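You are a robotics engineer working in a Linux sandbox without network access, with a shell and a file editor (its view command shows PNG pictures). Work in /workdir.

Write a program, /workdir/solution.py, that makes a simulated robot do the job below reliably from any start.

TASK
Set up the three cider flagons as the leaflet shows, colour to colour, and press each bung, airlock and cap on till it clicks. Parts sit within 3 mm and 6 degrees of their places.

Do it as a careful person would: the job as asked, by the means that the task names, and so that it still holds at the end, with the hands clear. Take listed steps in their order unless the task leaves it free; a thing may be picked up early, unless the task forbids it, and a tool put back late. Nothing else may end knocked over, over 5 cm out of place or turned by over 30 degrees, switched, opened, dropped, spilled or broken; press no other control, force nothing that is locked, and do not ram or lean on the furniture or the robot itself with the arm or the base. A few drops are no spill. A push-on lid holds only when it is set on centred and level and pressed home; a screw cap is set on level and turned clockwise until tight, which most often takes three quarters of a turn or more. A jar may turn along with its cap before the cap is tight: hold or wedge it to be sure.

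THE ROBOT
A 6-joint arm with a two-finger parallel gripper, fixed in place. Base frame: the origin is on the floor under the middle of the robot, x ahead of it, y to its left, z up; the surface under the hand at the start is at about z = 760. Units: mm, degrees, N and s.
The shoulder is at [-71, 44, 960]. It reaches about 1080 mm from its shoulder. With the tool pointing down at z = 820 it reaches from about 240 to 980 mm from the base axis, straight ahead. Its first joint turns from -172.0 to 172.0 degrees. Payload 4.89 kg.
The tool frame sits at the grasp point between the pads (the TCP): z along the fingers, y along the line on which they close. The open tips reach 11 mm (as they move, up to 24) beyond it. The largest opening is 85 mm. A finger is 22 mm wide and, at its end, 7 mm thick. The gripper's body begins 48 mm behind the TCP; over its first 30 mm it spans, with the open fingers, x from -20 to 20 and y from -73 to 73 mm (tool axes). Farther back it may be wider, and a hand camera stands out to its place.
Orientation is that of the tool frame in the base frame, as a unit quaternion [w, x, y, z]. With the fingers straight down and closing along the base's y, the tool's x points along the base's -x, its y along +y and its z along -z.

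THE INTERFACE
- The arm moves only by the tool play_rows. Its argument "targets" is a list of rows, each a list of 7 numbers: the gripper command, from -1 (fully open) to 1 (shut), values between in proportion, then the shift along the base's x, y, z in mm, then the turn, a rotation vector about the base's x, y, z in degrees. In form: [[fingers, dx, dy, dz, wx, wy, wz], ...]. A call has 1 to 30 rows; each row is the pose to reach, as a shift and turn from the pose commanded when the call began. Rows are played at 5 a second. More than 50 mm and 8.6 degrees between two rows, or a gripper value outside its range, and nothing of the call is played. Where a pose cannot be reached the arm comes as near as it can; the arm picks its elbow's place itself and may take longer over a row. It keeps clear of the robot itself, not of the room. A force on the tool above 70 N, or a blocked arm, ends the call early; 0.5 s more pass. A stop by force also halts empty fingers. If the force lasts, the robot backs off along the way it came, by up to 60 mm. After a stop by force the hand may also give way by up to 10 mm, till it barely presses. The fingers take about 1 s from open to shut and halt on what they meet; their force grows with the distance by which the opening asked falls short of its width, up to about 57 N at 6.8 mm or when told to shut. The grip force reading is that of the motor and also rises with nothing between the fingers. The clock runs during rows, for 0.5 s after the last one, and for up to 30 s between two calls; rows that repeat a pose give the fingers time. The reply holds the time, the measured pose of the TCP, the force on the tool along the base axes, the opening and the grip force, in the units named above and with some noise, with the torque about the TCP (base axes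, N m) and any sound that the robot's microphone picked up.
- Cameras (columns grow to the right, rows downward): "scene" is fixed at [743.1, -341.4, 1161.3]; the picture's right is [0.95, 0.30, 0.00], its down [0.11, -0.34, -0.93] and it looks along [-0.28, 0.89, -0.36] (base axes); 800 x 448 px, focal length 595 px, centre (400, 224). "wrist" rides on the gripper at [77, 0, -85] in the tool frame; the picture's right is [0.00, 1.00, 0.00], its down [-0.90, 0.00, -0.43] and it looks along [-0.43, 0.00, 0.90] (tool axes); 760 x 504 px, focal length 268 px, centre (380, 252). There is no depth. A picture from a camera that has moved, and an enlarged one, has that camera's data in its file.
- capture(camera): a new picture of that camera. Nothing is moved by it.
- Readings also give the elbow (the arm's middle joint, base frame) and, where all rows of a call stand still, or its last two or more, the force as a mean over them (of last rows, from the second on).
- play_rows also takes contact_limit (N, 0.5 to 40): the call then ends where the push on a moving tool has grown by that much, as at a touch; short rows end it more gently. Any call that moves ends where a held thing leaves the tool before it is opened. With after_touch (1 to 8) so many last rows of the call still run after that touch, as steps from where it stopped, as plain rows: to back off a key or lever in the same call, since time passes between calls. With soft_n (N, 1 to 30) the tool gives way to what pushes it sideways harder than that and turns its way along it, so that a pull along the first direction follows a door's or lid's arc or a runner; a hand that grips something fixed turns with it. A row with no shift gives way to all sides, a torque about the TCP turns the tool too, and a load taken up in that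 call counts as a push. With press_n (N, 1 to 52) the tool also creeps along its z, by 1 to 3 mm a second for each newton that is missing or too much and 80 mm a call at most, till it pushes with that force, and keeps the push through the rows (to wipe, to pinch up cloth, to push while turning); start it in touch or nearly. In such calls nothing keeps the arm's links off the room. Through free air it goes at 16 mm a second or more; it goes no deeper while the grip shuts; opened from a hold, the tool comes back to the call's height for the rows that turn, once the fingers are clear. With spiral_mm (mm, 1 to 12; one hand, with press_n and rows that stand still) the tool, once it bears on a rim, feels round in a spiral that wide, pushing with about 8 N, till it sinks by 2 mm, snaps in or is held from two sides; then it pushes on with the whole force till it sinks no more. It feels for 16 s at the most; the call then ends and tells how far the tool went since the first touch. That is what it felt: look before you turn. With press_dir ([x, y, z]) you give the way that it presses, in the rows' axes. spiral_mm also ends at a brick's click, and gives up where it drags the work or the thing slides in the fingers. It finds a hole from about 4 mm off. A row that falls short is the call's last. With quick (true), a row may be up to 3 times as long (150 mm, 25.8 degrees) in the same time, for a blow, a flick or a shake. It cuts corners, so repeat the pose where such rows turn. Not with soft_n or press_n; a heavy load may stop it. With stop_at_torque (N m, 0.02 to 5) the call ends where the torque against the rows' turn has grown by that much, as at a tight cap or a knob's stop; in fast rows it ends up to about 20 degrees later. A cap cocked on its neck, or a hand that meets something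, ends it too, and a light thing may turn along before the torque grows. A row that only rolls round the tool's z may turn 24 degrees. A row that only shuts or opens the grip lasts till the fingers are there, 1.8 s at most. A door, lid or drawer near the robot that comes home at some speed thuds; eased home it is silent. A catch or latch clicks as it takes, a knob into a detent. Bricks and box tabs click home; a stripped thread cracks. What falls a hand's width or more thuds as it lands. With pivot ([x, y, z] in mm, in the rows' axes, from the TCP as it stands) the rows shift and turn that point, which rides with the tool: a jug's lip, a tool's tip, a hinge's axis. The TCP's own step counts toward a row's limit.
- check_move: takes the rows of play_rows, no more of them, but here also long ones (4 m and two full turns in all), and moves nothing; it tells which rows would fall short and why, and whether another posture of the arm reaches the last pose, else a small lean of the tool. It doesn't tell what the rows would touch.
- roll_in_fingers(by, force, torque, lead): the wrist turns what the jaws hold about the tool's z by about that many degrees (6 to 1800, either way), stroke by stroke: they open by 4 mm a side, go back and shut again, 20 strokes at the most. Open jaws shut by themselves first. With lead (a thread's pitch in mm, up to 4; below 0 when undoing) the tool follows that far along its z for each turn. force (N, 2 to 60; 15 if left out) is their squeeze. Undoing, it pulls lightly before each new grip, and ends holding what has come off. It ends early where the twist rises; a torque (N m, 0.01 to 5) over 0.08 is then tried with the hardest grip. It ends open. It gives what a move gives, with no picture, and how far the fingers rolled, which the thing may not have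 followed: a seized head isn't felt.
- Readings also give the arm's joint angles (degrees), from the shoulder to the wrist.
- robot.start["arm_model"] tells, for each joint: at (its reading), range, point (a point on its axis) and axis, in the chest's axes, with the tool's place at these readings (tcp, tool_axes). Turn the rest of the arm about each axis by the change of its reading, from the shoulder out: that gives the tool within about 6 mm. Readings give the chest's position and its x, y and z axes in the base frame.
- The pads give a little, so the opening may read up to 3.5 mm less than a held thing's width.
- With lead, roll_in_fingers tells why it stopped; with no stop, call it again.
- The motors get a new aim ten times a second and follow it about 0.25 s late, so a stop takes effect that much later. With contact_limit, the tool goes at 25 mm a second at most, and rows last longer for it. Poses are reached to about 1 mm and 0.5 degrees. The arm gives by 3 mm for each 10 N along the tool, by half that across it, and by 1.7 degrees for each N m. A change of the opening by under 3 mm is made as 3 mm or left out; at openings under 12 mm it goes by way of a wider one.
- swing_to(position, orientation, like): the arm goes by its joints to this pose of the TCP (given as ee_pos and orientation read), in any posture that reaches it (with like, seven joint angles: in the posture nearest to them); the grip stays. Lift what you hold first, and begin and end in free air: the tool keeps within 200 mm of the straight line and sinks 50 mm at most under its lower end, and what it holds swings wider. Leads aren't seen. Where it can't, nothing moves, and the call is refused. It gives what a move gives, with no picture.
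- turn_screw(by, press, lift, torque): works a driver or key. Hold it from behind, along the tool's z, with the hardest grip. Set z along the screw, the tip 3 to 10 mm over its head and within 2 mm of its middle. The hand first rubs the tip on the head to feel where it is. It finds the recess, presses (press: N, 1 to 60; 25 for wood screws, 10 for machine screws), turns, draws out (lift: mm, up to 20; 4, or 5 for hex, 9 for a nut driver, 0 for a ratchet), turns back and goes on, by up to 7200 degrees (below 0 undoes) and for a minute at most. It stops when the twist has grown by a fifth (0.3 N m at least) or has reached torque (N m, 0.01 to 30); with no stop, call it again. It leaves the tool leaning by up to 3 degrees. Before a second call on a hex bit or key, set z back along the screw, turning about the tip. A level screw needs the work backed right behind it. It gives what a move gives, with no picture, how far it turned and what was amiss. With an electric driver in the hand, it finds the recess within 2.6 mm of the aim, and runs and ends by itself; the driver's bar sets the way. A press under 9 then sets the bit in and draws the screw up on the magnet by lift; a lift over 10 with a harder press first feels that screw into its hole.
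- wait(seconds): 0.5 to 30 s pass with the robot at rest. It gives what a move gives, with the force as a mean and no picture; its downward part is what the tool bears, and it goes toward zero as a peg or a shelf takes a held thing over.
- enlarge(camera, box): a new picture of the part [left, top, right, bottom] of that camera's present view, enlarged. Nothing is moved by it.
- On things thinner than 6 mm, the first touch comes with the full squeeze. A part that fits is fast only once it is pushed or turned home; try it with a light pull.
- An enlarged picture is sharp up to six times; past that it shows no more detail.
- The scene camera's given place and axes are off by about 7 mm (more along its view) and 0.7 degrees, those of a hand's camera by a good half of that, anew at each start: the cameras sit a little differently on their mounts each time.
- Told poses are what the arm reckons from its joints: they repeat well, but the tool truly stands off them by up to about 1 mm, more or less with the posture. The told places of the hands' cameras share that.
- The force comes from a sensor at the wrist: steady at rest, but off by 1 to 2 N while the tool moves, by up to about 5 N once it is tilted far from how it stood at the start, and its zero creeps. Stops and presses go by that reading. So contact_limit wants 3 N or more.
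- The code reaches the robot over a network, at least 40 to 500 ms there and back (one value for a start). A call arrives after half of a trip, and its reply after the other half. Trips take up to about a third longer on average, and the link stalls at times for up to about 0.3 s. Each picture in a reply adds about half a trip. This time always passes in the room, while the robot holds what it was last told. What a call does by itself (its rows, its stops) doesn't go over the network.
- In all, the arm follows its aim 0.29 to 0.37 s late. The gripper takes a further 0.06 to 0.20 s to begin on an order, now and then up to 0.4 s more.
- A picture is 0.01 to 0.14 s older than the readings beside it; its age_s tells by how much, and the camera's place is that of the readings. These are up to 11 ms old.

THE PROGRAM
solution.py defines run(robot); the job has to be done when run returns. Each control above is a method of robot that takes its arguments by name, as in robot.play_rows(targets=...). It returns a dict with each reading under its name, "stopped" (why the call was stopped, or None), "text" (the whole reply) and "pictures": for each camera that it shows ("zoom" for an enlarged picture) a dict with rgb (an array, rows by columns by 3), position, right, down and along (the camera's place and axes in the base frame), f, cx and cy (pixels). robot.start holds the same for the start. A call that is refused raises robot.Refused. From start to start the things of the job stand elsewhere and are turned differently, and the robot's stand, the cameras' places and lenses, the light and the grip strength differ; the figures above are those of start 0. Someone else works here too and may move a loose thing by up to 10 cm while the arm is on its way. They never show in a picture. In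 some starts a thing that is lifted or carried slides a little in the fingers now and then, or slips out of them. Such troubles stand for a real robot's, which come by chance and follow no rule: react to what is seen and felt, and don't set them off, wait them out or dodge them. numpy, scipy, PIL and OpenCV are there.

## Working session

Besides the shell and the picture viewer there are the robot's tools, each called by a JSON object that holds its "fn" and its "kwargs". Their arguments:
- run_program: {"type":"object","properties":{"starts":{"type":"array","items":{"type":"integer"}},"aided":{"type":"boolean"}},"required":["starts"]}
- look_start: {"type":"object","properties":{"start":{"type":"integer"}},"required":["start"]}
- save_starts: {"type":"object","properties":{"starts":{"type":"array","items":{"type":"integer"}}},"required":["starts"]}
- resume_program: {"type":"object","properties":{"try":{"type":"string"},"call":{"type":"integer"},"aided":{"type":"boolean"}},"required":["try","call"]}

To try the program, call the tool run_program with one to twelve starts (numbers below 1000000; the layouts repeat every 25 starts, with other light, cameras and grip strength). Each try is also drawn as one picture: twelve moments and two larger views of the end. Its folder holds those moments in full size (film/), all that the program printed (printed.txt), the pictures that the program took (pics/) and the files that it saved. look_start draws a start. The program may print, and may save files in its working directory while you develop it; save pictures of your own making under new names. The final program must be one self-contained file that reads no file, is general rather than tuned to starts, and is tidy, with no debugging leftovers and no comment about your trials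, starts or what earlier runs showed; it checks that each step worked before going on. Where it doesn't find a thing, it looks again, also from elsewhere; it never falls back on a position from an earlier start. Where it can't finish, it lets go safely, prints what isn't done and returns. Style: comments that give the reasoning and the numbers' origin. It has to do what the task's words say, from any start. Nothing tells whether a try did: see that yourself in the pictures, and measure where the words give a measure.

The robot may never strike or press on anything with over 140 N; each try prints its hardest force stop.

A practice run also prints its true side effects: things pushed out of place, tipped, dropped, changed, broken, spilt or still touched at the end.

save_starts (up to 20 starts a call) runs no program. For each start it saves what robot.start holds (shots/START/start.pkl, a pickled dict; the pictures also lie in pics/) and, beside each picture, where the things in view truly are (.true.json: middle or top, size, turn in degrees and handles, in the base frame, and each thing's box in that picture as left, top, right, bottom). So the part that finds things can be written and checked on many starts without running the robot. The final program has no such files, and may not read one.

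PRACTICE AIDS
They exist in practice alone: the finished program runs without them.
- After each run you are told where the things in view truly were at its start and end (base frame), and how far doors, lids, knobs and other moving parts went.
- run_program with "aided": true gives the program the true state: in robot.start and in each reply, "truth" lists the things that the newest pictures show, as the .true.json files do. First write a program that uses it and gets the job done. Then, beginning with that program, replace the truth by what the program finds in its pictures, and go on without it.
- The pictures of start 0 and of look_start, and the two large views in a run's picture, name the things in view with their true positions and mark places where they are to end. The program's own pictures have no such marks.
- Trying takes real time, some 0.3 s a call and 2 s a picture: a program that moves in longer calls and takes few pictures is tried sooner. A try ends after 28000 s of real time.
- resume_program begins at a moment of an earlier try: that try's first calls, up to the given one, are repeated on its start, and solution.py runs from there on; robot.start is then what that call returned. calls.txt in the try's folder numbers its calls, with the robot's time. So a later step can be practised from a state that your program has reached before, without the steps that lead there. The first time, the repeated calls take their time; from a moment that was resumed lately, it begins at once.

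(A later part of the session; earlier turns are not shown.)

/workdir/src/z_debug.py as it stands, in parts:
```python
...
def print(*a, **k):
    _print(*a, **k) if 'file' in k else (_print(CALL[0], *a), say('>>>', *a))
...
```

```bash
cd /workdir; grep -v "label\|take cost 0\.\|heard: snap" runs/015_start0/say.txt | cut -c1-140
```

```text
27 t86 survey: level 740.1 mount [3.74, -0.55, -5.08, -0.42, -0.39, 0.24] missing [] cpu 28
27 t86 PARK ('yellow', 'airlock')
33 t104 inspect yellow airlock at [  2.  -64.7  42.4] err [-0.  -0.1  0.5] tilt 0/0 m0.52 free
33 t104   take cost 4.4 lean 45/45 open 50/50
44 t134   held gap 31.3/27N m0.92 moved [-0.6 -0.1  0. ] [ 0. -1. -0.] err [ 0.5 -0.1  0.2] tilt 1/0
48 t147   held gap 31.3/27N m0.91 moved [ 0.1 -0.   0. ] [ 0.   0.5 -0. ] err [-0.1 -0.7  0.1] tilt 90/90
53 t155   lowered to 0.6 xy [-0.6 -0.2] F [1.8 0.  2. ] 
55 t159 PARK ('blue', 'airlock')
62 t171 inspect blue airlock at [-54.2  76.8  15.8] err [-0.6 -0.4 -0.1] tilt 90/90 m0.94 free
62 t171   take cost 6.8 lean 0/0 open 85/85
72 t192   held gap 70.0/32N m0.93 moved [ 0.3 -0.3 -0.2] [-0.1 -0.1  0.2] err [0.4 0.5 0.7] tilt 90/90
76 t204   held gap 70.0/33N m0.82 moved [ 0.  -0.1  0.1] [ 0.  -0.3  0.1] err [-0.3 -0.1  0.9] tilt 90/90
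81 t212   lowered to 0.4 xy [-0.7  0.1] F [-0.1  0.4  0.8] 
107 t265   lowered to 0.5 xy [-0.4  0.3] F [-0.5  0.3 -4.6] 
144 t335   lowered to 0.5 xy [-0.3  0.9] F [-0.3  0.3 -4.8] 
180 t411   lowered to 0.5 xy [0.  0.3] F [-0.5  0.  -4.9] 
196 t437 inspect red bung at [ 174.2 -200.2   13. ] err [0.6 0.3 0.1] tilt 0/0 m0.97 
196 t437   take cost 1.6 lean 0/0 open 49/49
205 t456   held gap 22.1/22N m0.76 moved [-0.4 -0.1  0.4] [ 0.  -0.2  0. ] err [ 0.8  0.4 -0.1] tilt 0/0
208 t464   held gap 22.1/22N m0.79 moved [-0.2 -0.1  0.3] [ 0. -0.  0.] err [-1.3  0.  -1. ] tilt 0/0
214 t474   lowered to -1.2 xy [-0.8 -0.1] F [-0.6  0.4  2.4] stack [-108.7   -1.2] err [0.7 0.1 0.6] ti
224 t492   touched at -1.0 xy [-0.3 -0.1] F [0.  0.  2.4]
241 t518   touched at -0.8 xy [-0.3 -0. ] F [-0.4 -0.1  2.4]
249 t532   pressed ('red', 'bung') SILENT
255 t541 inspect yellow bung at [-139.5   99.    13. ] err [-0.1 -0.3  0.1] tilt 0/0 m0.97 
255 t541   take cost 1.6 lean 0/0 open 49/49
265 t566   held gap 23.1/25N m0.71 moved [-0.3 -0.1  0.3] [ 0.  -0.1  0. ] err [-0.5 -0.7  0.1] tilt 0/0
270 t582   held gap 23.1/25N m0.71 moved [-0.2 -0.1  0.4] [ 0.  -0.2  0. ] err [-1.2  0.1 -1.1] tilt 0/0
274 t588   lowered to 9.5 xy [ 0.2 -0.4] F [-0.4 -0.4  3.6] stack [-1.4  0.1] err [0.4 0.  0.6] ti
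276 t591   held gap 30.9/57N m0.90 moved [ 0.4 -0.1 -1.7] [-0.  -0.8 -0. ] err [-0.2  0.3  0.7] tilt 1/3
282 t599   lowered to 11.2 xy [0.3 0.2] F [-0.9 -0.3  4.1] stack [-1.  -0.1] err [-0.5 -0.3  0.6]
284 t601   held gap 30.9/57N m0.90 moved [ 0.2 -0.  -0.3] [ 0.  -0.2 -0. ] err [-0.3 -0.2  0.7] tilt 0/2
290 t610   lowered to 11.9 xy [ 0.2 -0.4] F [-0.2 -0.7  2.9] stack [-1.   0.2] err [-0.3 -0.2  0.6]
292 t612   held gap 30.9/57N m0.90 moved [ 0.  -0.  -0.3] [ 0.  -0.1 -0. ] err [0.2 0.3 1.1] tilt 0/3
298 t620   lowered to 12.1 xy [-0.1 -0.2] F [-0.4  0.   1.5] stack [0.2 0.5] err [-0.1  0.2  0.6]
300 t622   held gap 30.9/57N m0.90 moved [ 0.3  0.  -0.1] [ 0.   0.6 -0. ] err [ 0.  -0.   1.3] tilt 0/1
303 t627   lowered to 12.1 xy [-0.5 -0.4] F [-0.3 -0.5  2.8] stack [-0.2 -0.2] err [-0.   0.   0.6]
305 t629   held gap 30.3/57N m0.90 moved [ 0.1  0.  -0.2] [0.  0.6 0. ] err [0.1 0.4 1.2] tilt 1/1
310 t636   lowered to 12.0 xy [0.4 0.7] F [-0.1  0.2  3.3] stack [-0.8  0.6] err [0.1 0.  0.6] ti
311 t638 >>> Trying again: the yellow bung does not find its way in
316 t655   held gap 30.3/57N m0.90 moved [-0.   0.  -0.4] [ 0.  -0.5 -0. ] err [0.  0.5 1.3] tilt 1/2
321 t663   lowered to 1.4 xy [-0.1 -0.7] F [-0.2  0.5  2.4] stack [-0.8  0.6] err [0.1 1.  0.6] ti
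330 t679 inspect yellow bung at [-138.4   97.5   13. ] err [-0.4 -0.1  0.1] tilt 0/0 m0.95 
330 t679   take cost 1.6 lean 0/0 open 49/49
340 t700   held gap 22.8/25N m0.71 moved [-0.3 -0.1  0.4] [0. 0. 0.] err [-0.4 -1.  -0.2] tilt 0/0
345 t717   held gap 22.8/24N m0.71 moved [-0.4 -0.1  0.5] [ 0.  -0.1  0. ] err [-1.5  0.  -1. ] tilt 0/0
351 t727   lowered to 0.1 xy [0.3 0. ] F [-0.1 -0.2  2.9] stack [-0.4 -0.2] err [-0.2  0.2  0.6]
361 t744   touched at -0.7 xy [-0.  -0.2] F [-0.1 -0.4  2.3]
375 t767   touched at -0.8 xy [-0.1  0.2] F [-0.4  0.   2.6]
383 t782   pressed ('yellow', 'bung') SILENT
389 t792 inspect blue bung at [-62.9 115.6  13. ] err [ 0.7 -0.8  0.1] tilt 0/0 m0.97 
389 t792   take cost 2.4 lean 0/0 open 49/49
398 t810   held gap 22.8/23N m0.69 moved [-0.8 -0.   0.3] [ 0.  -0.5  0. ] err [ 0.3  0.8 -0.6] tilt 1/0
401 t817   held gap 22.8/23N m0.69 moved [-0.2 -0.   0.3] [ 0.  -0.2  0. ] err [-0.7 -0.3 -0.7] tilt 0/1
407 t826   lowered to -0.4 xy [ 0.3 -0.5] F [-0.9 -0.3  2.6] stack [106.8  -0.3] err [0.5 0.2 0.6] ti
417 t845   touched at -0.8 xy [ 0.3 -0.3] F [-0.1 -0.4  2.9]
425 t859   pressed ('blue', 'bung') clicked
431 t869 inspect red airlock at [ 127.  -267.1   15.9] err [ 0.8 -0.5  0. ] tilt 90/90 m0.95 free
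431 t869   take cost 4.7 lean 45/45 open 50/50
440 t888   held gap 30.3/22N m0.93 moved [-0.6 -0.2 -0.7] [ 0.1 -0.1 -0.1] err [-1.2  1.  -0.1] tilt 90/90
444 t902   held gap 30.3/22N m0.93 moved [ 0.1  0.  -0.1] [ 0.  -0.2 -0. ] err [-0.1  0.8  1.1] tilt 0/0
450 t913   lowered to 1.7 xy [0.5 0.6] F [-1.4 -1.7  3. ] stack [-108.7   -1.2] err [-0.3  0.1  0.6]
460 t933   touched at 0.7 xy [-0.2  0.4] F [-0.8 -0.6  2.7]
472 t954   pressed ('red', 'airlock') clicked
479 t966 inspect yellow airlock at [ 237.7 -271.4   16.1] err [-0.1  0.1  0.2] tilt 90/90 m0.83 free
479 t966   take cost 4.4 lean 45/45 open 50/50
489 t986   held gap 31.6/27N m0.91 moved [-0.2 -0.1 -0.2] [ 0.   0.1 -0. ] err [-0.2 -0.7  0.4] tilt 90/90
493 t998   held gap 31.6/28N m0.87 moved [0.2 0.  0.1] [ 0.   1.1 -0. ] err [ 0.9 -0.2  0. ] tilt 1/0
497 t1006   lowered to 1.7 xy [ 0.5 -0.3] F [2.2 0.3 4. ] stack [-0.2  0.6] err [ 0.6 -0.5  0.6]
505 t1023   touched at 0.7 xy [0.2 0.1] F [-0.2 -0.6  3.1]
520 t1048   pressed ('yellow', 'airlock') clicked
527 t1060 inspect blue airlock at [ 350.7 -300.3   16. ] err [ 0.3 -0.3  0.1] tilt 90/90 m0.95 free
527 t1060   take cost 4.8 lean 30/60 open 50/50
537 t1079   held gap 31.6/27N m0.96 moved [-0.3 -0.1 -0.2] [-0.  -0.2  0. ] err [ 0.8 -0.1  0.8] tilt 90/90
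540 t1088   held gap 31.6/27N m0.85 moved [-0.1  0.   0.1] [ 0.  -0.1 -0. ] err [ 0.8 -0.6  0.5] tilt 0/0
543 t1095    ! ['heard: pop'] stopped in row 17: the force on the tool changed by as much as was asked; the commanded pose now lies on the r
543 t1095   lowered to 1.5 xy [-0.   0.1] F [ 3.  -0.1  3.6] stack [107.7  -0.6] err [0.9 0.3 0.6] ti
550 t1112   touched at 0.8 xy [-0.2  0.1] F [ 0.  -0.7  3. ]
563 t1133   pressed ('blue', 'airlock') clicked
569 t1144 inspect red cap at [  72.7 -193.6    6.5] err [ 0.5 -0.2  0.6] tilt 0/0 m0.96 
569 t1144   take cost 4.6 lean 0/0 open 58/58
578 t1161   held gap 39.4/27N m0.88 moved [-0.1 -0.1 -0.3] [ 0.  -0.5  0. ] err [ 0.7 -0.2  1. ] tilt 0/0
581 t1170   held gap 39.4/27N m0.86 moved [ 0.  -0.1 -0.1] [ 0.   0.1 -0. ] err [-0.3  0.9  0.2] tilt 0/1
584 t1175   lowered to 3.9 xy [0.1 0.3] F [ 0.2 -0.4  3.5] stack [-108.5   -0.8] err [0.1 0.3 0.6] ti
594 t1192   touched at 2.4 xy [-0.3 -0.7] F [ 0.  -0.1  3.5]
609 t1217   pressed ('red', 'cap') clicked
616 t1230 inspect yellow cap at [ 251.7 -165.6    6.5] err [-0.2 -0.1  0.6] tilt 0/0 m0.96 
616 t1230   take cost 4.6 lean 0/0 open 58/58
625 t1249   held gap 39.4/21N m0.88 moved [ 0.3 -0.1 -0.5] [ 0.  -0.6  0. ] err [-0.  -0.1  1.1] tilt 1/0
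628 t1257   held gap 39.4/22N m0.66 moved [ 0.  -0.1 -0.1] [0.  0.1 0. ] err [-0.4  0.   0.8] tilt 0/1
634 t1266   lowered to 3.9 xy [-0.3  0.3] F [ 0.2 -0.9  3.3] stack [-0.7  0.3] err [ 0.  -0.3  0.6]
644 t1284   touched at 2.6 xy [-0.7  0.5] F [-0.3 -0.8  3.5]
658 t1307   pressed ('yellow', 'cap') clicked
664 t1317 inspect blue cap at [-106.4 -132.3    6.5] err [ 0.5 -0.1  0.6] tilt 0/0 m0.96 
664 t1317   take cost 4.6 lean 0/0 open 58/58
673 t1336   held gap 39.4/27N m0.89 moved [-0.2 -0.1 -0.5] [ 0.  -0.4 -0. ] err [-0.1 -0.2  0.8] tilt 0/0
677 t1347   held gap 39.4/27N m0.80 moved [ 0. -0. -0.] [-0. -0. -0.] err [-0.8 -0.2  0.3] tilt 0/0
683 t1356   lowered to 3.9 xy [-0.5 -0.3] F [-0.5 -0.6  4.3] stack [107.4  -0.6] err [0.8 0.5 0.6] ti
693 t1373   touched at 2.4 xy [0.5 0.7] F [ 0.1 -0.4  3.2]
704 t1392   pressed ('blue', 'cap') clicked
705 t1394 >>> All three flagons are set up.
705 t1394 >>> end t 1394 cpu 92
```

```bash
cd /workdir; f(){ awk -v a=$2 -v b=$3 '$1>=a && $1<=b' runs/$1/trace.txt | sed 's/stopped in row/stop/; s/: the force on the tool changed by as much.*asked//; s/; the commanded.*//' | cut -c1-190; }; f 015_start3 181 222; echo; f 015_start0 404 418; grep -h "heard" runs/015_start*/say.txt | cut -c1-60 | awk '{print $4,$5}' | sort | uniq -c; grep -h "pressed" runs/015_start*/say.txt | awk '{print $5,$6}' | sort | uniq -c
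```

```text
182 t425.2 n7 d [  0.7  -0.3 -55.6] at [576.9 638.3 926.7] miss [-0.3 -0.2  0.1] F [-0.5  0.4 -0.5] T [-0.03, -0.02, 0.03] gap 29.5/49  
183 t426.4 n2 d [ 0.3  0.2 -0.1] at [576.9 638.3 926.9] miss [-0.6 -0.4  0.4] F [-0.4  0.1 -0.2] T [-0.02, -0.01, 0.03] gap 30.5/50  
184 t427.6 n2 d [ 0.3  0.2 -0.3] at [577.8 638.4 926.6] miss [ 0.1 -0.6  0.4] F [-1.  -0.2 -0.3] T [0.03, -0.1, 0.01] gap 30.5/50  
185 t428.8 n2 d [-0.6  0.1  0. ] at [577.1 639.2 926.5] miss [-0.   0.1  0.3] F [-0.1  0.1  0.5] T [-0.01, 0.04, 0.01] gap 30.5/50  
186 t431.3 n15 d [  0.   0. -30.] at [577.2 638.8 917.3] miss [ 0.1 -0.3 21.1] F [-0.6 -0.5  0.5] T [0.04, -0.1, 0.02] gap 30.0/50 10.0 stop 10: the force on the tool changed by as much 
187 t433.5 n7 d [-0.  -0.3 65.3] at [577.3 638.1 982.2] miss [ 0.1 -0.4 -0.4] F [-1.   0.6 -0.8] T [-0.11, -0.09, 0.0] gap 30.0/50  
190 t436.2 n7 d [ -0.8   0.4 -57.7] at [576.1 638.8 924.1] miss [-0.2 -0.2 -0.8] F [-0.3  0.6 -0.6] T [-0.08, 0.0, 0.01] gap 30.0/50  
191 t437.4 n2 d [0.2 0.2 0.8] at [576.  638.9 925.3] miss [-0.6 -0.2 -0.3] F [0.1 0.8 0. ] T [-0.12, 0.04, 0.01] gap 30.0/49  
192 t438.7 n2 d [ 0.3  0.1 -0.4] at [577.  638.7 925.2] miss [ 0.1 -0.5 -0. ] F [-0.6  0.5 -0.2] T [-0.08, -0.06, 0.02] gap 30.0/50  
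193 t439.9 n2 d [-0.7  0.3 -0.3] at [576.2 639.7 924.1] miss [-0.   0.2 -0.8] F [-0.6  0.6  0. ] T [-0.11, -0.05, 0.02] gap 30.0/50  
194 t443.3 n15 d [  0.   0. -30.] at [576.2 639.5 905.8] miss [-0.   0.  10.9] F [-0.3  0.3  0.7] T [-0.02, -0.05, 0.03] gap 28.8/48 10.0 stop 14: the force on the tool changed by as much 
195 t445.1 n3 d [0. 0. 0.] at [576.2 639.5 905.8] miss [0. 0. 0.] F [-0.3  0.2  0.1] T [-0.03, 0.0, 0.02] gap 48.7/0  
196 t446.9 n5 d [-0.6  0.  40. ] at [575.9 639.5 945.5] miss [ 0.3 -0.  -0.3] F [ 0.1  0.3 -1.2] T [-0.05, 0.05, 0.02] gap 48.7/0  
197 t448.0 n1 d [0.  0.  5.1] at [575.7 639.3 950.5] miss [ 0.1 -0.2 -0.4] F [-0.7  0.7 -0.7] T [-0.1, -0.05, 0.0] gap 48.7/0  
198 t450.2 n3 d [0. 0. 0.] at [575.8 639.4 950.5] miss [ 0.2 -0.1 -0.4] F [-0.7  0.7 -0.8] T [-0.12, -0.07, 0.01] gap 0.0/40  
199 t452.9 n9 d [  0.8  -0.5 -10. ] at [576.3 638.7 940.8] miss [-0.1 -0.3 -0.1] F [-0.6  0.1 -0.5] T [-0.01, -0.07, 0.01] gap 0.0/40  
200 t454.3 n3 d [0. 0. 0.] at [576.1 638.9 940.8] miss [-0.3 -0.1 -0.1] F [-0.8  0.  -0.6] T [-0.03, -0.1, 0.01] gap 0.0/40  
201 t455.5 n2 d [0.3 0.1 0.1] at [576.1 638.9 940.8] miss [-0.6 -0.2 -0.2] F [-0.9  0.1 -0.9] T [-0.02, -0.1, 0.02] gap 0.0/40  
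202 t456.6 n2 d [0.3 0.1 0.1] at [577.  638.9 940.4] miss [-0.1 -0.3 -0.7] F [-0.5  0.  -0.1] T [-0.02, -0.03, 0.01] gap 0.0/40  
203 t457.9 n2 d [-0.6  0.1  0.5] at [576.1 638.9 941.7] miss [-0.4 -0.4  0. ] F [-0.2 -0.6 -0.4] T [0.06, 0.02, 0.02] gap 0.0/40  
204 t461.5 n15 d [  0.   0. -30.] at [576.5 639.5 917. ] miss [0.  0.2 5.3] F [-0.2  1.   0.5] T [-0.1, -0.03, 0.01] gap 0.0/40 4.0 stop 15: the force on the tool changed by as much 
205 t462.9 n3 d [ 0.   0.  -2.5] at [576.4 639.5 916.9] miss [-0.1  0.   2.4] F [-0.9  0.1  5.5] T [-0.09, 0.01, 0.01] gap 0.0/40  
206 t464.3 n3 d [ 0.   0.  -2.5] at [576.4 639.5 916.9] miss [-0.1  0.   4.9] F [-1.2 -0.4  9. ] T [-0.11, 0.07, 0.01] gap 0.0/40  
207 t465.7 n3 d [ 0.   0.  -2.5] at [576.4 639.5 916.9] miss [-0.1  0.   7.4] F [-1.8 -0.8 14.4] T [-0.17, 0.13, 0.03] gap 0.0/40  
208 t467.1 n3 d [ 0.   0.  -2.5] at [576.4 639.5 916.9] miss [-0.1  0.   9.9] F [-2.3 -1.4 17.9] T [-0.16, 0.18, 0.01] gap 0.0/40  
209 t468.5 n3 d [ 0.   0.  -2.5] at [576.5 639.4 916.9] miss [ 0.  -0.1 12.4] F [-2.9 -2.1 23.1] T [-0.19, 0.22, 0.01] gap 0.0/39  
210 t469.9 n3 d [ 0.   0.  -2.5] at [576.5 639.4 916.9] miss [ 0.  -0.1 14.9] F [-3.3 -2.6 26.8] T [-0.19, 0.28, 0.01] gap 0.0/40  
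211 t471.3 n3 d [ 0.   0.  -2.5] at [576.5 639.4 916.9] miss [ 0.  -0.1 17.4] F [-3.8 -2.7 30.1] T [-0.25, 0.28, 0.0] gap 0.0/40  
212 t472.7 n3 d [ 0.   0.  -2.5] at [576.5 639.4 916.9] miss [ 0.  -0.1 19.9] F [-4.5 -3.6 35.6] T [-0.24, 0.33, 0.02] gap 0.0/39  
213 t474.1 n3 d [ 0.   0.  -2.5] at [576.5 639.4 916.9] miss [ 0.  -0.1 22.4] F [-5. -4. 39.] T [-0.26, 0.36, 0.01] gap 0.0/40  
214 t475.5 n3 d [ 0.   0.  -2.5] at [576.5 639.4 916.9] miss [ 0.  -0.1 24.9] F [-5.6 -4.6 44.4] T [-0.29, 0.41, 0.02] gap 0.0/40  
215 t476.9 n3 d [ 0.   0.  -2.5] at [576.5 639.4 916.9] miss [ 0.  -0.1 27.4] F [-5.9 -5.2 47.8] T [-0.27, 0.45, 0.02] gap 0.0/39  
216 t478.3 n3 d [ 0.   0.  -2.5] at [576.5 639.4 916.9] miss [ 0.  -0.1 29.9] F [-6.6 -5.9 53.2] T [-0.31, 0.47, -0.01] gap 0.0/40  
217 t479.7 n3 d [ 0.   0.  -2.5] at [576.6 639.4 916.9] miss [ 0.1 -0.1 32.4] F [-7.2 -6.4 56.6] T [-0.35, 0.42, 0.01] gap 0.0/40  
218 t482.5 n10 d [-0.1 -0.5 56.4] at [576.2 638.7 941.1] miss [-0.2 -0.3  0.2] F [-0.8  0.3 -0.2] T [-0.03, -0.09, 0.01] gap 0.0/40  
219 t483.7 n2 d [ 0.2  0.3 -0.2] at [576.2 638.7 941. ] miss [-0.4 -0.6  0.3] F [-0.8  0.6 -0.4] T [-0.08, -0.06, 0.0] gap 0.0/40  
220 t484.9 n2 d [ 0.2  0.3 -0.1] at [576.1 640.  940.8] miss [-0.8  0.4  0.2] F [-0.7  0.  -0.4] T [0.01, -0.05, 0.0] gap 0.0/41  
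221 t486.1 n2 d [ 0.3 -1.   0.1] at [577.2 638.8 940.9] miss [0.  0.2 0.1] F [-1.1 -0.2 -0.5] T [0.03, -0.11, 0.01] gap 0.0/41  
222 t489.6 n15 d [  0.   0. -30.] at [577.2 638.5 916.8] miss [ 0.  -0.1  6. ] F [-0.5  0.1  1. ] T [0.0, -0.04, 0.02] gap 0.0/40 4.0 stop 14: the force on the tool changed by as much 

404 t820.7 n2 d [-0.5  0.4  0. ] at [657.1 414.4 926.7] miss [-0.3 -0.1 -0.1] F [-0.2 -0.3  2. ] T [0.05, 0.02, -0.01] gap 29.9/57  
405 t822.0 n2 d [ 0.8 -0.2  0. ] at [657.9 414.7 926.5] miss [-0.3  0.4 -0.3] F [-0.6 -0.3  2.1] T [0.04, -0.04, -0.01] gap 29.9/57  
406 t823.1 n2 d [-0.  -0.5  0.2] at [658.3 414.  926.7] miss [ 0.1  0.2 -0.3] F [-0.3 -0.5  2. ] T [0.06, 0.0, -0.01] gap 29.9/57  
407 t826.5 n15 d [  0.   0. -30.] at [658.2 413.7 907.3] miss [ 0.  -0.1 10.3] F [-0.9 -0.3  2.6] T [0.06, -0.05, -0.01] gap 28.9/56 10.0 stop 14: the force on the tool changed by as much 
408 t828.3 n3 d [0. 0. 0.] at [658.3 413.7 907.3] miss [0.1 0.  0. ] F [-0.4 -0.3  2.4] T [0.04, -0.01, -0.01] gap 49.0/0   heard: snap
409 t830.1 n5 d [-0.8 -0.2 40. ] at [657.1 413.4 946.8] miss [-0.3 -0.1 -0.5] F [-0.6 -0.9  1.6] T [0.14, -0.04, 0.0] gap 49.0/0  
410 t831.1 n1 d [0. 0. 4.] at [657.5 413.4 951.2] miss [ 0.1 -0.1 -0.1] F [-0.3 -0.3  1.5] T [0.04, 0.02, 0.0] gap 49.0/0  
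411 t833.5 n3 d [0. 0. 0.] at [657.4 413.4 951. ] miss [-0.  -0.1 -0.3] F [-0.4 -0.5  1.5] T [0.09, -0.04, 0.0] gap 0.0/46  
412 t836.1 n9 d [  0.1   0.7 -10. ] at [657.3 414.5 941.2] miss [-0.2  0.3 -0.1] F [-0.4 -0.3  2.2] T [0.03, -0.05, -0.02] gap 0.0/46  
413 t837.5 n3 d [0. 0. 0.] at [657.3 414.5 941.2] miss [-0.2  0.3 -0.1] F [-0.4 -0.3  2.3] T [0.04, -0.03, -0.02] gap 0.0/46  
414 t838.7 n2 d [ 0.2 -0.3  0.1] at [657.7 413.9 941.5] miss [ 0.1 -0.   0.2] F [-0.6 -0.2  2.1] T [0.03, -0.04, -0.02] gap 0.0/45  
415 t839.8 n2 d [-0.2  0.3 -0.2] at [657.4 414.7 941.5] miss [0.  0.5 0.4] F [-0.5 -0.3  2.3] T [0.04, -0.03, -0.01] gap 0.0/46  
416 t841.0 n2 d [ 0.1 -0.5 -0.2] at [657.6 413.8 941.4] miss [0.1 0.1 0.6] F [-0.5 -0.2  1.9] T [0.03, -0.03, -0.01] gap 0.0/46  
417 t844.6 n15 d [  0.   0. -30.] at [657.8 413.9 917.5] miss [0.3 0.2 6.7] F [-0.1 -0.4  2.9] T [0.08, -0.01, 0.01] gap 0.0/45 4.0 stop 15: the force on the tool changed by as much 
418 t846.3 n5 d [-0.3  0.3 38.8] at [657.5 413.6 956. ] miss [ 0.  -0.6 -0.3] F [-0.4 -0.6  1.6] T [0.09, -0.02, -0.01] gap 0.0/45  
      1 ['heard: pop']
     20 ['heard: snap']
      9 'airlock') clicked
      9 'bung') SILENT
      2 'bung') clicked
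      9 'cap') clicked
```

```bash
cd /workdir; cat > solution.py <<'E'
import numpy as np
np.set_printoptions(precision=1,suppress=True,linewidth=200)
def run(robot):
    out=open('x.txt','w'); g=1-2*19/85; Z0=907.6
    def mv(d,n=1,rest=1,**k):
        rows=[[g,*(np.array(d,float)*(i+1)/n),0,0,0] for i in range(n)]; rows+=[rows[-1]]*rest
        return robot.play_rows(targets=rows,**k)
    def show(tag,r):
        h=[l for l in r['text'].splitlines() if l.startswith('heard')]
        print(tag,'xy',np.array(r['ee_pos'][:2]),'h %.1f'%(r['ee_pos'][2]-Z0),'F',np.array(r.get('mean force') or r['force']),'gap %.1f/%.0f'%(r['finger_gap'],r['gripper_force']),*h,(r['stopped'] or '')[:40],file=out,flush=True); return r
    def F(r): return (r.get('mean force') or r['force'])[2]
    def truth():
        t=robot.capture(camera='wrist').get('truth',[])
        for x in t:
            if x['name'] in('bung','stoneware flagon') and np.hypot(x['centre'][0]-577,x['centre'][1]-638)<15: print('   ',x['name'],x['centre'],x['tilt'],file=out,flush=True)
    r=show('start',mv([0,0,0])); truth()
    r=show('d',mv([0,0,-4],2,2))
    for i in range(45):
        r=show('d',mv([0,0,-1],1,2))
        if F(r)>45 or 'heard' in r['text']: break
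    truth()
    for i in range(30):
        r=show('u',mv([0,0,2],1,2))
        if r['ee_pos'][2]-Z0>8: break
    truth()
E
echo ok
```

```text
ok
```

{"fn": "resume_program", "kwargs": {"try": "015_start3", "call": 185, "aided": true}}

```text
start 3: the program ran to its end; ended at 523 s after 70 calls; force stops 0; side effects: cider red bung is still touched; picture: runs/016_start3/film.png
truly, at the start (base frame, mm): stoneware flagon middle [502.0, 720.0, 807.0], turned -4.0 degrees; stoneware flagon middle [594.0, 844.0, 807.0], turned -130.0 degrees; stoneware flagon middle [324.0, 557.0, 807.0], turned -1.0 degrees; bung middle [745.0, 295.0, 753.0], turned -57.0 degrees; airlock middle [592.0, 376.0, 756.0], turned -177.0 degrees; dust cap middle [689.0, 340.0, 746.0], turned -11.0 degrees; bung middle [400.0, 473.0, 753.0], turned -47.0 degrees; airlock middle [451.0, 489.0, 756.0], turned -151.0 degrees; dust cap middle [894.0, 309.0, 746.0], turned -173.0 degrees; bung middle [782.0, 552.0, 753.0], turned 7.0 degrees; airlock middle [613.0, 417.0, 756.0], turned -142.0 degrees; dust cap middle [680.0, 206.0, 746.0], turned -178.0 degrees; apple middle [105.0, 630.0, 792.0], turned 130.0 degrees; apple middle [169.0, 694.0, 791.0], turned -145.0 degrees; quince middle [258.0, 774.0, 801.0], turned 44.0 degrees
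truly, at the end (base frame, mm): stoneware flagon middle [577.0, 638.0, 813.0], turned -47.0 degrees; stoneware flagon middle [652.0, 561.0, 813.0], turned -44.0 degrees; stoneware flagon middle [728.0, 485.0, 813.0], turned -45.0 degrees; bung middle [577.0, 638.0, 895.0], turned -159.0 degrees; airlock middle [592.0, 376.0, 756.0], turned -177.0 degrees; dust cap middle [689.0, 340.0, 746.0], turned -11.0 degrees; bung middle [400.0, 473.0, 753.0], turned -47.0 degrees; airlock middle [451.0, 489.0, 756.0], turned -151.0 degrees; dust cap middle [894.0, 309.0, 746.0], turned -173.0 degrees; airlock middle [613.0, 417.0, 756.0], turned -142.0 degrees; dust cap middle [680.0, 206.0, 746.0], turned -178.0 degrees; cider flagons leaflet middle [923.0, 632.0, 873.0], turned -42.0 degrees; quince middle [258.0, 774.0, 801.0], turned 44.0 degrees; airlock stand middle [815.0, 413.0, 755.0], turned -45.0 degrees; tumbler middle [466.0, 1018.0, 808.0], turned -45.0 degrees; apple middle [169.0, 694.0, 791.0], turned -145.0 degrees
```

{"fn": "resume_program", "kwargs": {"try": "015_start3", "call": 193, "aided": true}}

```text
start 3: the program ran to its end; ended at 516 s after 57 calls; force stops 0; side effects: cider red bung is still touched; picture: runs/017_start3/film.png
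truly, at the start (base frame, mm): stoneware flagon middle [502.0, 720.0, 807.0], turned -4.0 degrees; stoneware flagon middle [594.0, 844.0, 807.0], turned -130.0 degrees; stoneware flagon middle [324.0, 557.0, 807.0], turned -1.0 degrees; bung middle [745.0, 295.0, 753.0], turned -57.0 degrees; airlock middle [592.0, 376.0, 756.0], turned -177.0 degrees; dust cap middle [689.0, 340.0, 746.0], turned -11.0 degrees; bung middle [400.0, 473.0, 753.0], turned -47.0 degrees; airlock middle [451.0, 489.0, 756.0], turned -151.0 degrees; dust cap middle [894.0, 309.0, 746.0], turned -173.0 degrees; bung middle [782.0, 552.0, 753.0], turned 7.0 degrees; airlock middle [613.0, 417.0, 756.0], turned -142.0 degrees; dust cap middle [680.0, 206.0, 746.0], turned -178.0 degrees; apple middle [105.0, 630.0, 792.0], turned 130.0 degrees; apple middle [169.0, 694.0, 791.0], turned -145.0 degrees; quince middle [258.0, 774.0, 801.0], turned 44.0 degrees
truly, at the end (base frame, mm): stoneware flagon middle [576.0, 639.0, 813.0], turned -59.0 degrees; stoneware flagon middle [652.0, 561.0, 813.0], turned -44.0 degrees; stoneware flagon middle [728.0, 485.0, 813.0], turned -45.0 degrees; bung middle [576.0, 639.0, 893.0], turned -157.0 degrees; airlock middle [592.0, 376.0, 756.0], turned -177.0 degrees; dust cap middle [689.0, 340.0, 746.0], turned -11.0 degrees; bung middle [400.0, 473.0, 753.0], turned -47.0 degrees; airlock middle [451.0, 489.0, 756.0], turned -151.0 degrees; dust cap middle [894.0, 309.0, 746.0], turned -173.0 degrees; airlock middle [613.0, 417.0, 756.0], turned -142.0 degrees; dust cap middle [680.0, 206.0, 746.0], turned -178.0 degrees; cider flagons leaflet middle [923.0, 632.0, 873.0], turned -42.0 degrees; quince middle [258.0, 774.0, 801.0], turned 44.0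 degrees; airlock stand middle [815.0, 413.0, 755.0], turned -45.0 degrees; tumbler middle [466.0, 1018.0, 808.0], turned -45.0 degrees; apple middle [169.0, 694.0, 791.0], turned -145.0 degrees
```

```bash
cd /workdir; cat runs/016_start3/x.txt; echo; cat runs/017_start3/x.txt
```

```text
start xy [577.1 639.2] h 18.9 F [-0.   0.1  0.4] gap 30.5/50 
    stoneware flagon [576.0, 638.0, 813.0] 0
    bung [578.0, 639.0, 901.0] 0
d xy [577.  639.2] h 15.3 F [-0.8  0.5  0.1] gap 30.5/50 
d xy [577.  639.1] h 13.8 F [-0.8  0.2  0.1] gap 30.5/50 
d xy [577.1 639.4] h 13.0 F [-0.4 -0.1  0.3] gap 30.5/49 
d xy [576.9 639.2] h 11.9 F [-0.3 -0.3 -0.1] gap 30.5/50 
d xy [577.4 638.2] h 10.8 F [-0.8 -0.1 -0.4] gap 30.5/50 
d xy [577.  638.5] h 9.9 F [-0.9  0.3  0.1] gap 30.0/50 
d xy [577.  638.5] h 9.7 F [-0.7  0.1  2.1] gap 30.0/50 
d xy [576.9 638.5] h 9.7 F [-0.6 -0.2  4.4] gap 30.0/50 
d xy [576.9 638.5] h 9.6 F [-0.8 -0.4  5.9] gap 30.0/50 
d xy [576.9 638.5] h 9.6 F [-1.  -0.5  7.7] gap 30.0/50 
d xy [576.9 638.5] h 9.6 F [-1.2 -0.6  9.4] gap 30.0/50 
d xy [576.9 638.5] h 9.6 F [-1.4 -0.9 11.3] gap 30.0/50 
d xy [576.9 638.5] h 9.6 F [-1.6 -1.1 12.9] gap 30.0/50 
d xy [576.9 638.5] h 9.6 F [-1.8 -1.3 14.8] gap 30.0/50 
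d xy [576.8 638.4] h 9.6 F [-2.  -1.4 16.5] gap 30.0/50 
d xy [576.8 638.4] h 9.4 F [-2.3 -1.6 18. ] gap 30.0/50 
d xy [576.8 638.3] h 9.0 F [-2.4 -1.8 19. ] gap 30.0/50 
d xy [576.8 638.3] h 8.8 F [-2.4 -1.8 19.7] gap 30.0/50 
d xy [576.9 638.4] h 8.2 F [-2.7 -2.  20.9] gap 30.0/50 
d xy [576.9 638.4] h 7.9 F [-2.8 -2.1 21.6] gap 30.0/50 
d xy [576.8 638.2] h 7.4 F [-2.9 -2.3 22.8] gap 30.0/50 
d xy [576.8 638.2] h 7.1 F [-3.  -2.3 23.4] gap 30.0/49 
d xy [577.2 638.3] h 4.5 F [-2.1 -1.8 20.6] gap 30.0/50 
d xy [577.2 638.3] h 4.5 F [-3.2 -2.3 21.9] gap 30.0/50 
d xy [577.2 638.3] h 4.5 F [-3.5 -2.5 23.8] gap 30.0/50 
d xy [577.2 638.3] h 4.5 F [-3.8 -2.7 25.5] gap 30.0/50 
d xy [577.3 638.2] h 4.5 F [-4.  -3.  27.3] gap 30.0/50 
d xy [577.3 638.2] h 4.5 F [-4.2 -3.2 29.1] gap 30.0/50 
d xy [577.3 638.2] h 4.5 F [-4.5 -3.4 30.9] gap 30.0/50 
d xy [577.3 638.2] h 4.5 F [-4.7 -3.7 32.6] gap 30.0/49 
d xy [576.8 638.4] h -4.0 F [-3.7 -2.  22.2] gap 28.8/48 
d xy [576.8 638.4] h -4.0 F [-3.1 -1.6 22. ] gap 28.8/48 
d xy [576.8 638.4] h -4.0 F [-3.2 -1.7 23.8] gap 28.8/48 
d xy [576.8 638.4] h -4.0 F [-3.5 -1.9 25.6] gap 28.8/48 
d xy [576.8 638.4] h -4.0 F [-3.8 -2.1 27.3] gap 28.8/47 
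d xy [576.8 638.4] h -4.0 F [-4.  -2.4 29. ] gap 28.8/47 
d xy [576.8 638.4] h -4.0 F [-4.2 -2.6 30.8] gap 28.8/48 
d xy [576.8 638.4] h -4.0 F [-4.5 -2.8 32.5] gap 28.8/48 
d xy [576.8 638.5] h -4.0 F [-4.8 -3.  34.3] gap 28.8/47 
d xy [576.8 638.5] h -4.0 F [-5.1 -3.2 36.1] gap 28.8/48 
d xy [576.8 638.5] h -4.0 F [-5.3 -3.5 37.9] gap 28.8/48 
d xy [576.8 638.5] h -4.0 F [-5.6 -3.7 39.6] gap 28.8/48 
d xy [576.8 638.5] h -4.0 F [-5.9 -4.  41.4] gap 28.8/48 
d xy [576.8 638.5] h -4.0 F [-6.2 -4.2 43.1] gap 28.8/47 
d xy [576.8 638.5] h -4.0 F [-6.5 -4.5 44.9] gap 28.8/47 
d xy [576.8 638.5] h -4.1 F [-6.8 -4.7 46.7] gap 28.8/48 
    stoneware flagon [577.0, 638.0, 813.0] 0
    bung [577.0, 638.0, 881.0] 1
u xy [576.8 638.5] h -4.0 F [-6.2 -4.3 43.4] gap 28.8/48 
u xy [576.8 638.5] h -4.0 F [-5.6 -3.8 39.9] gap 28.8/48 
u xy [576.8 638.5] h -4.0 F [-5.1 -3.4 36.4] gap 28.8/48 
u xy [576.9 638.5] h -4.0 F [-4.5 -2.9 32.9] gap 28.8/47 
u xy [576.9 638.5] h -4.0 F [-4.  -2.4 29.4] gap 28.8/48 
u xy [576.9 638.5] h -4.0 F [-3.5 -2.  25.8] gap 28.8/48 
u xy [576.9 638.5] h -4.0 F [-3.  -1.5 22.3] gap 28.8/48 
u xy [577.  638.6] h -4.0 F [-2.5 -1.1 18.8] gap 28.8/47 
u xy [577.  638.6] h -4.0 F [-2.  -0.7 15.3] gap 28.8/47 
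u xy [577.  638.6] h -4.0 F [-1.6 -0.3 11.8] gap 28.8/47 
u xy [577.  638.6] h -4.0 F [-1.1  0.1  8.3] gap 28.8/48 
u xy [577.  638.6] h -4.0 F [-0.6  0.5  4.7] gap 28.8/47 
u xy [577.  638.6] h -3.9 F [-0.2  0.8  0.6] gap 28.8/47 
u xy [577.  638.4] h -1.9 F [-0.8  0.2 -0.8] gap 28.8/47 
u xy [577.1 638.5] h 0.1 F [-1.1  0.4 -0.2] gap 28.8/47 
u xy [577.1 638.6] h 2.2 F [-1.   0.  -0.5] gap 28.8/47 
u xy [577.  638.7] h 4.0 F [-0.9  0.7 -0.5] gap 28.8/47 
u xy [576.9 638.6] h 5.9 F [-0.4  0.3 -1. ] gap 28.8/48 
u xy [577.1 638.6] h 7.8 F [-0.6  0.1 -0.6] gap 28.8/47 
u xy [577.1 638.5] h 9.6 F [-1.3  0.4 -0.6] gap 28.8/48 
    stoneware flagon [577.0, 638.0, 813.0] 0
    bung [577.0, 638.0, 895.0] 1

start xy [576.1 639.7] h 16.5 F [-0.5  0.6 -0.1] gap 30.0/50 
    stoneware flagon [577.0, 638.0, 813.0] 0
    bung [577.0, 639.0, 899.0] 1
d xy [576.  639.7] h 12.9 F [-0.5  0.1 -0.6] gap 30.0/50 
d xy [576.1 639.5] h 11.5 F [-0.6  0.1 -0.4] gap 30.0/50 
d xy [576.1 639.7] h 10.5 F [-0.7  0.2 -0.6] gap 30.0/50 
d xy [575.9 639.7] h 9.7 F [-0.5  0.1  0.1] gap 30.0/50 
d xy [575.9 639.6] h 9.3 F [-0.6  0.4 -0.8] gap 29.5/50 
d xy [575.6 639.2] h 9.0 F [-1.8 -0.9  2.6] gap 29.3/47 
d xy [575.7 639.2] h 9.0 F [-3.  -1.1  3.9] gap 29.3/47 
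d xy [575.6 639.1] h 9.0 F [-3.9 -1.7  6. ] gap 29.3/48 
d xy [575.6 639.1] h 9.0 F [-4.1 -1.8  7.8] gap 29.3/48 
d xy [575.6 639.1] h 9.0 F [-4.3 -2.   9.5] gap 28.8/48 
d xy [575.6 639.1] h 9.0 F [-4.5 -2.2 11.2] gap 28.8/48 
d xy [575.6 639.1] h 9.0 F [-4.6 -2.5 13. ] gap 28.8/48 
d xy [575.6 639.1] h 8.8 F [-4.8 -2.6 14.5] gap 28.8/48 
d xy [575.6 639.1] h 8.8 F [-5.1 -2.8 16.4] gap 28.8/47 
d xy [575.6 639.1] h 8.8 F [-5.3 -3.  18.2] gap 28.8/48 
d xy [575.6 639.1] h 8.7 F [-5.4 -3.2 19.9] gap 28.8/47 
d xy [575.5 639. ] h 7.5 F [-5.6 -3.5 20. ] gap 28.8/48 
d xy [575.9 639.1] h 4.4 F [-5.2 -5.3 17.6] gap 28.8/48 
d xy [575.9 639.1] h 4.4 F [-5.  -5.5 17.3] gap 28.8/48 
d xy [575.8 639. ] h 4.4 F [-4.8 -5.  18.8] gap 28.8/48 
d xy [575.7 638.9] h 4.4 F [-3.3 -3.1 19.9] gap 28.8/48 
d xy [575.8 639. ] h 4.4 F [-5.9 -6.1 22.4] gap 28.8/48 
d xy [575.8 638.9] h 4.4 F [-5.9 -4.  24. ] gap 28.8/47 
d xy [575.8 639. ] h 4.4 F [-6.5 -6.7 25.9] gap 28.8/48 
d xy [575.8 638.9] h 4.3 F [-6.4 -4.6 27.5] gap 28.8/47 
d xy [575.8 639. ] h 4.3 F [-6.9 -7.1 29.4] gap 28.8/47 
d xy [575.7 639. ] h 4.3 F [-5.  -6.8 30.9] gap 28.8/48 
d xy [575.9 639. ] h 4.2 F [-7.1 -7.6 32.9] gap 28.8/47 
d xy [575.9 638.9] h 4.1 F [-5.4 -7.5 34.3] gap 28.8/48 
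d xy [575.9 638.9] h 4.1 F [-5.8 -7.8 35.9] gap 28.8/47 
d xy [575.8 638.9] h 4.1 F [-6.2 -8.  37.5] gap 28.8/48 
d xy [576.  638.9] h 3.9 F [-6.2 -8.3 39. ] gap 28.8/47 
d xy [576.2 638.8] h 3.5 F [-6.  -8.7 40.2] gap 28.8/47 
d xy [576.5 638.8] h 3.3 F [-6.3 -8.7 40.7] gap 28.8/47 
d xy [576.8 638.7] h 2.8 F [-6.3 -8.9 42.2] gap 28.8/48 
d xy [576.8 638.7] h 2.6 F [-4.9 -8.8 44. ] gap 28.8/47 
d xy [576.9 638.7] h 2.0 F [-4.8 -8.9 45.3] gap 28.8/48 
    stoneware flagon [577.0, 638.0, 813.0] 0
    bung [577.0, 638.0, 887.0] 2
u xy [577.  638.8] h 2.0 F [-4.5 -8.4 41.1] gap 28.8/47 
u xy [577.  638.8] h 2.0 F [-4.1 -8.  37.7] gap 28.8/47 
u xy [577.  638.8] h 2.0 F [-3.6 -7.5 34.2] gap 28.8/47 
u xy [577.  638.8] h 2.0 F [-3.1 -7.1 30.7] gap 28.8/48 
u xy [577.  638.9] h 1.9 F [-2.6 -6.6 27.2] gap 28.8/47 
u xy [577.1 638.9] h 1.9 F [-2.  -6.1 23.7] gap 28.8/47 
u xy [577.1 638.9] h 1.9 F [-1.5 -5.5 20.2] gap 28.8/47 
u xy [577.1 638.9] h 1.9 F [-1.  -5.  16.7] gap 28.8/47 
u xy [577.1 639. ] h 2.0 F [-0.4 -4.5 13.2] gap 28.8/47 
u xy [577.1 639. ] h 2.0 F [ 0.1 -4.   9.7] gap 28.8/47 
u xy [577.1 639. ] h 2.0 F [ 0.6 -3.4  6.3] gap 28.8/47 
u xy [576.8 639.1] h 2.3 F [ 0.4 -2.8  3.6] gap 28.8/48 
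u xy [576.3 639.1] h 2.6 F [ 0.8 -2.7  1.4] gap 28.8/47 
u xy [576.  639.2] h 2.9 F [-0.9 -0.9 -4. ] gap 28.8/47 
u xy [576.3 639.1] h 7.7 F [-0.5 -0.1 -1.2] gap 28.8/47 
u xy [576.3 639.3] h 8.3 F [-0.1  0.3 -0.9] gap 28.8/47 
    stoneware flagon [576.0, 639.0, 813.0] 0
    bung [576.0, 639.0, 893.0] 2
```

```bash
cd /workdir; for s in 6 16; do grep -A9 "inspect .* bung" runs/015_start$s/say.txt | grep -v "take cost\|held gap\|label\|  stack\|^--" | cut -c1-110; done; grep -h -B1 "heard" runs/015_start{0,6,16}/trace.txt | grep heard | sed 's/ T \[.*\] gap/ gap/' | cut -c1-150; ls runs/01[234]_start3
```

```text
409 t879 inspect red bung at [-27.8 111.2  13. ] err [-0.7  1.   0.6] tilt 0/0 m0.97 
428 t924   lowered to -0.8 xy [0.6 0.5] F [-0.5  0.7  1.6] stack [-106.5   -0.8] err [-0.6  0.6  1.1]
438 t942   touched at -1.2 xy [-0.1 -0.1] F [-0.4  0.6  1.8]
455 t970   touched at -1.3 xy [ 0.  -0.2] F [0.1 1.4 1.7]
463 t984   pressed ('red', 'bung') SILENT
470 t997 inspect yellow bung at [ 137.5 -234.    13. ] err [-0.3  1.1  0.6] tilt 0/0 m0.96 
491 t1051   lowered to -1.0 xy [ 0.2 -0.1] F [-0.2  1.1  1.4] stack [ 0.3 -1.5] err [-0.7  0.5  1. ]
498 t1065   touched at -1.0 xy [0.3 0.2] F [-0.2  0.5  0.9]
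515 t1093   touched at -1.1 xy [-0.   0.6] F [-0.2  0.9  1.9]
523 t1108   pressed ('yellow', 'bung') SILENT
529 t1118 inspect blue bung at [ -78.3 -182.1   13. ] err [-1.   0.5  0.6] tilt 0/0 m0.94 
547 t1157   lowered to -0.6 xy [-0.1 -0.5] F [0.5 0.4 1.3] stack [109.5  -0.2] err [-0.6  0.1  1.1]
557 t1176   touched at -1.0 xy [-0.2  0.3] F [0.7 0.1 1.6]
574 t1204   touched at -1.2 xy [0.  0.5] F [0.1 0.6 1.5]
582 t1219   pressed ('blue', 'bung') SILENT
589 t1232 inspect red airlock at [297.9  -8.7  16.1] err [-0.6  0.8  0.7] tilt 90/90 m0.88 free
230 t552 inspect red bung at [-149.4   92.5   13. ] err [0.6 0.1 0.4] tilt 0/0 m0.95 
250 t606   lowered to -0.3 xy [ 0.4 -0.1] F [-0.7 -0.1  4.2] stack [-108.8   -0.2] err [-0.   0.7  0.9]
260 t628   touched at -0.3 xy [ 0.1 -0.1] F [ 1.3 -0.4  1.9]
274 t653   touched at -0.2 xy [ 0.  -0.1] F [ 0.7 -0.3  1.6]
282 t669   pressed ('red', 'bung') SILENT
288 t682 inspect yellow bung at [ 152.7 -120.8   13. ] err [0.3 0.  0.4] tilt 0/0 m0.96 
308 t730   lowered to 7.0 xy [0.5 0.5] F [ 1.5  0.3 -1.1] stack [ 0.2 -1.1] err [0.9 0.5 0.8] ti
317 t747   touched at 8.2 xy [-0.4 -0.2] F [ 0.8 -1.   1.6]
326 t761    ! ['heard: snap']  F [-2.9, -6.4, 29.3]
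335 t783   pressed ('yellow', 'bung') clicked
342 t800 inspect blue bung at [ 49.5 101.4  13. ] err [-0.2 -0.1  0.4] tilt 0/0 m0.95 
361 t849   lowered to -1.3 xy [-0.7 -0.5] F [ 2.7 -0.4  0.6] stack [107.8   0.7] err [-0.6  0.5  0.9]
371 t870   touched at -0.3 xy [0.1 0.1] F [1.1 0.1 1.1]
385 t894   touched at -0.1 xy [0.1 0.1] F [ 1.5 -0.4  1.3]
394 t913   pressed ('blue', 'bung') SILENT
400 t924 inspect red airlock at [ 275.9 -100.1   16.8] err [0.1 0.2 0.2] tilt 80/80 m0.90 free
408 t828.3 n3 d [0. 0. 0.] at [658.3 413.7 907.3] miss [0.1 0.  0. ] F [-0.4 -0.3  2.4] gap 49.0/0   heard: snap
464 t938.4 n3 d [ 0.   0.  -2.5] at [504.3 566.5 965.5] miss [-0.2  0.   8.6] F [-4.4 -1.9 20.3] gap 22.4/2   heard: snap
512 t1033.0 n3 d [ 0.   0.  -2.5] at [582.6 491.1 965.3] miss [-0.2  0.5 15.9] F [-5.3 -3.3 33.6] gap 22.4/4   heard: snap
543 t1094.8 n19 d [  0.   0. -37.] at [667.5 403.7 923.5] miss [-0.   0.1 10.5] F [ 3.  -0.1  3.6] gap 31.6/27 6.0 stopped in row 17: the force on the
555 t1119.0 n3 d [ 0.   0.  -2.5] at [658.3 413.6 965.4] miss [ 0.6  0.2 10.9] F [-2.6 -2.4 24.3] gap 22.1/2   heard: snap
600 t1200.7 n3 d [ 0.   0.  -2.5] at [504.4 565.6 969.1] miss [-0.4  0.  13.4] F [-3.4 -3.8 29.2] gap 0.0/47   heard: snap
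650 t1291.9 n3 d [ 0.   0.  -2.5] at [581.1 491.5 969.1] miss [-0.2  0.3 13.2] F [-5.6 -1.3 28. ] gap 0.0/47   heard: snap
696 t1377.3 n3 d [ 0.   0.  -2.5] at [658.2 414.3 969.4] miss [-0.1  0.1  6.2] F [-2.  -1.5 14.6] gap 0.0/47   heard: snap
623 t1301.0 n3 d [ 0.   0.  -2.5] at [575.5 566.9 965.4] miss [ 0.1  0.  10.9] F [-2.3  0.7 21.6] gap 22.4/2   heard: snap
674 t1399.8 n3 d [ 0.   0.  -2.5] at [652.5 489.7 965.6] miss [ 0.3 -0.3  8.7] F [-0.6 -0.5 17.7] gap 21.8/0   heard: snap
731 t1507.5 n3 d [ 0.   0.  -2.5] at [729.1 412.7 965.6] miss [ 0.4 -0.4 16.1] F [-3.  -0.9 30.1] gap 22.4/2   heard: snap
780 t1608.0 n3 d [ 0.   0.  -2.5] at [576.6 566.  969.1] miss [ 0.1  0.2 13.2] F [-2.5 -1.6 27.3] gap 0.0/42   heard: snap
831 t1710.2 n3 d [ 0.   0.  -2.5] at [652.6 490.3 969.3] miss [ 0.2 -0.1 11. ] F [ 0.   0.  21.7] gap 0.0/40   heard: snap
880 t1809.6 n3 d [ 0.   0.  -2.5] at [728.2 413.8 969.3] miss [-0.6 -0.2  8.3] F [-1.1  3.  17.8] gap 0.0/40   heard: snap
326 t760.8 n3 d [ 0.   0.  -2.5] at [384.6 593.3 918. ] miss [ 0.1  0.  13.8] F [-2.9 -6.4 29.3] gap 0.0/42   heard: snap
436 t1004.7 n3 d [ 0.   0.  -2.5] at [493.6 592.4 966. ] miss [ 0.  -0.2 13.3] F [-1.9 -4.2 27.3] gap 22.8/2   heard: snap
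537 t1229.1 n3 d [ 0.   0.  -2.5] at [385.6 594.5 966.2] miss [ 0.1  0.5 11.1] F [-2.7 -4.  23.4] gap 22.4/2   heard: snap
587 t1335.7 n3 d [ 0.   0.  -2.5] at [276.7 592.4 965.9] miss [ 0.   0.  15.7] F [-3.7 -4.  34.7] gap 22.4/3   heard: snap
636 t1435.9 n3 d [ 0.   0.  -2.5] at [493.1 593.  970.1] miss [-0.1 -0.2  8.3] F [-2.4 -4.2 18.7] gap 0.0/42   heard: snap
684 t1536.5 n3 d [ 0.   0.  -2.5] at [384.7 593.4 970. ] miss [0. 0. 6.] F [-1.3 -2.8 13.8] gap 0.0/41   heard: snap
728 t1627.0 n3 d [ 0.   0.  -2.5] at [276.2 592.  969.8] miss [-0.5 -0.1  5.7] F [-1.3 -2.8 14.3] gap 0.0/42   heard: snap
runs/012_start3:
calls.txt
film
film.png
printed.txt
solution.py

runs/013_start3:
calls.txt
film
film.png
log.pkl
pics
printed.txt
solution.py

runs/014_start3:
calls.txt
film
film.png
log.pkl
pics
printed.txt
solution.py
```

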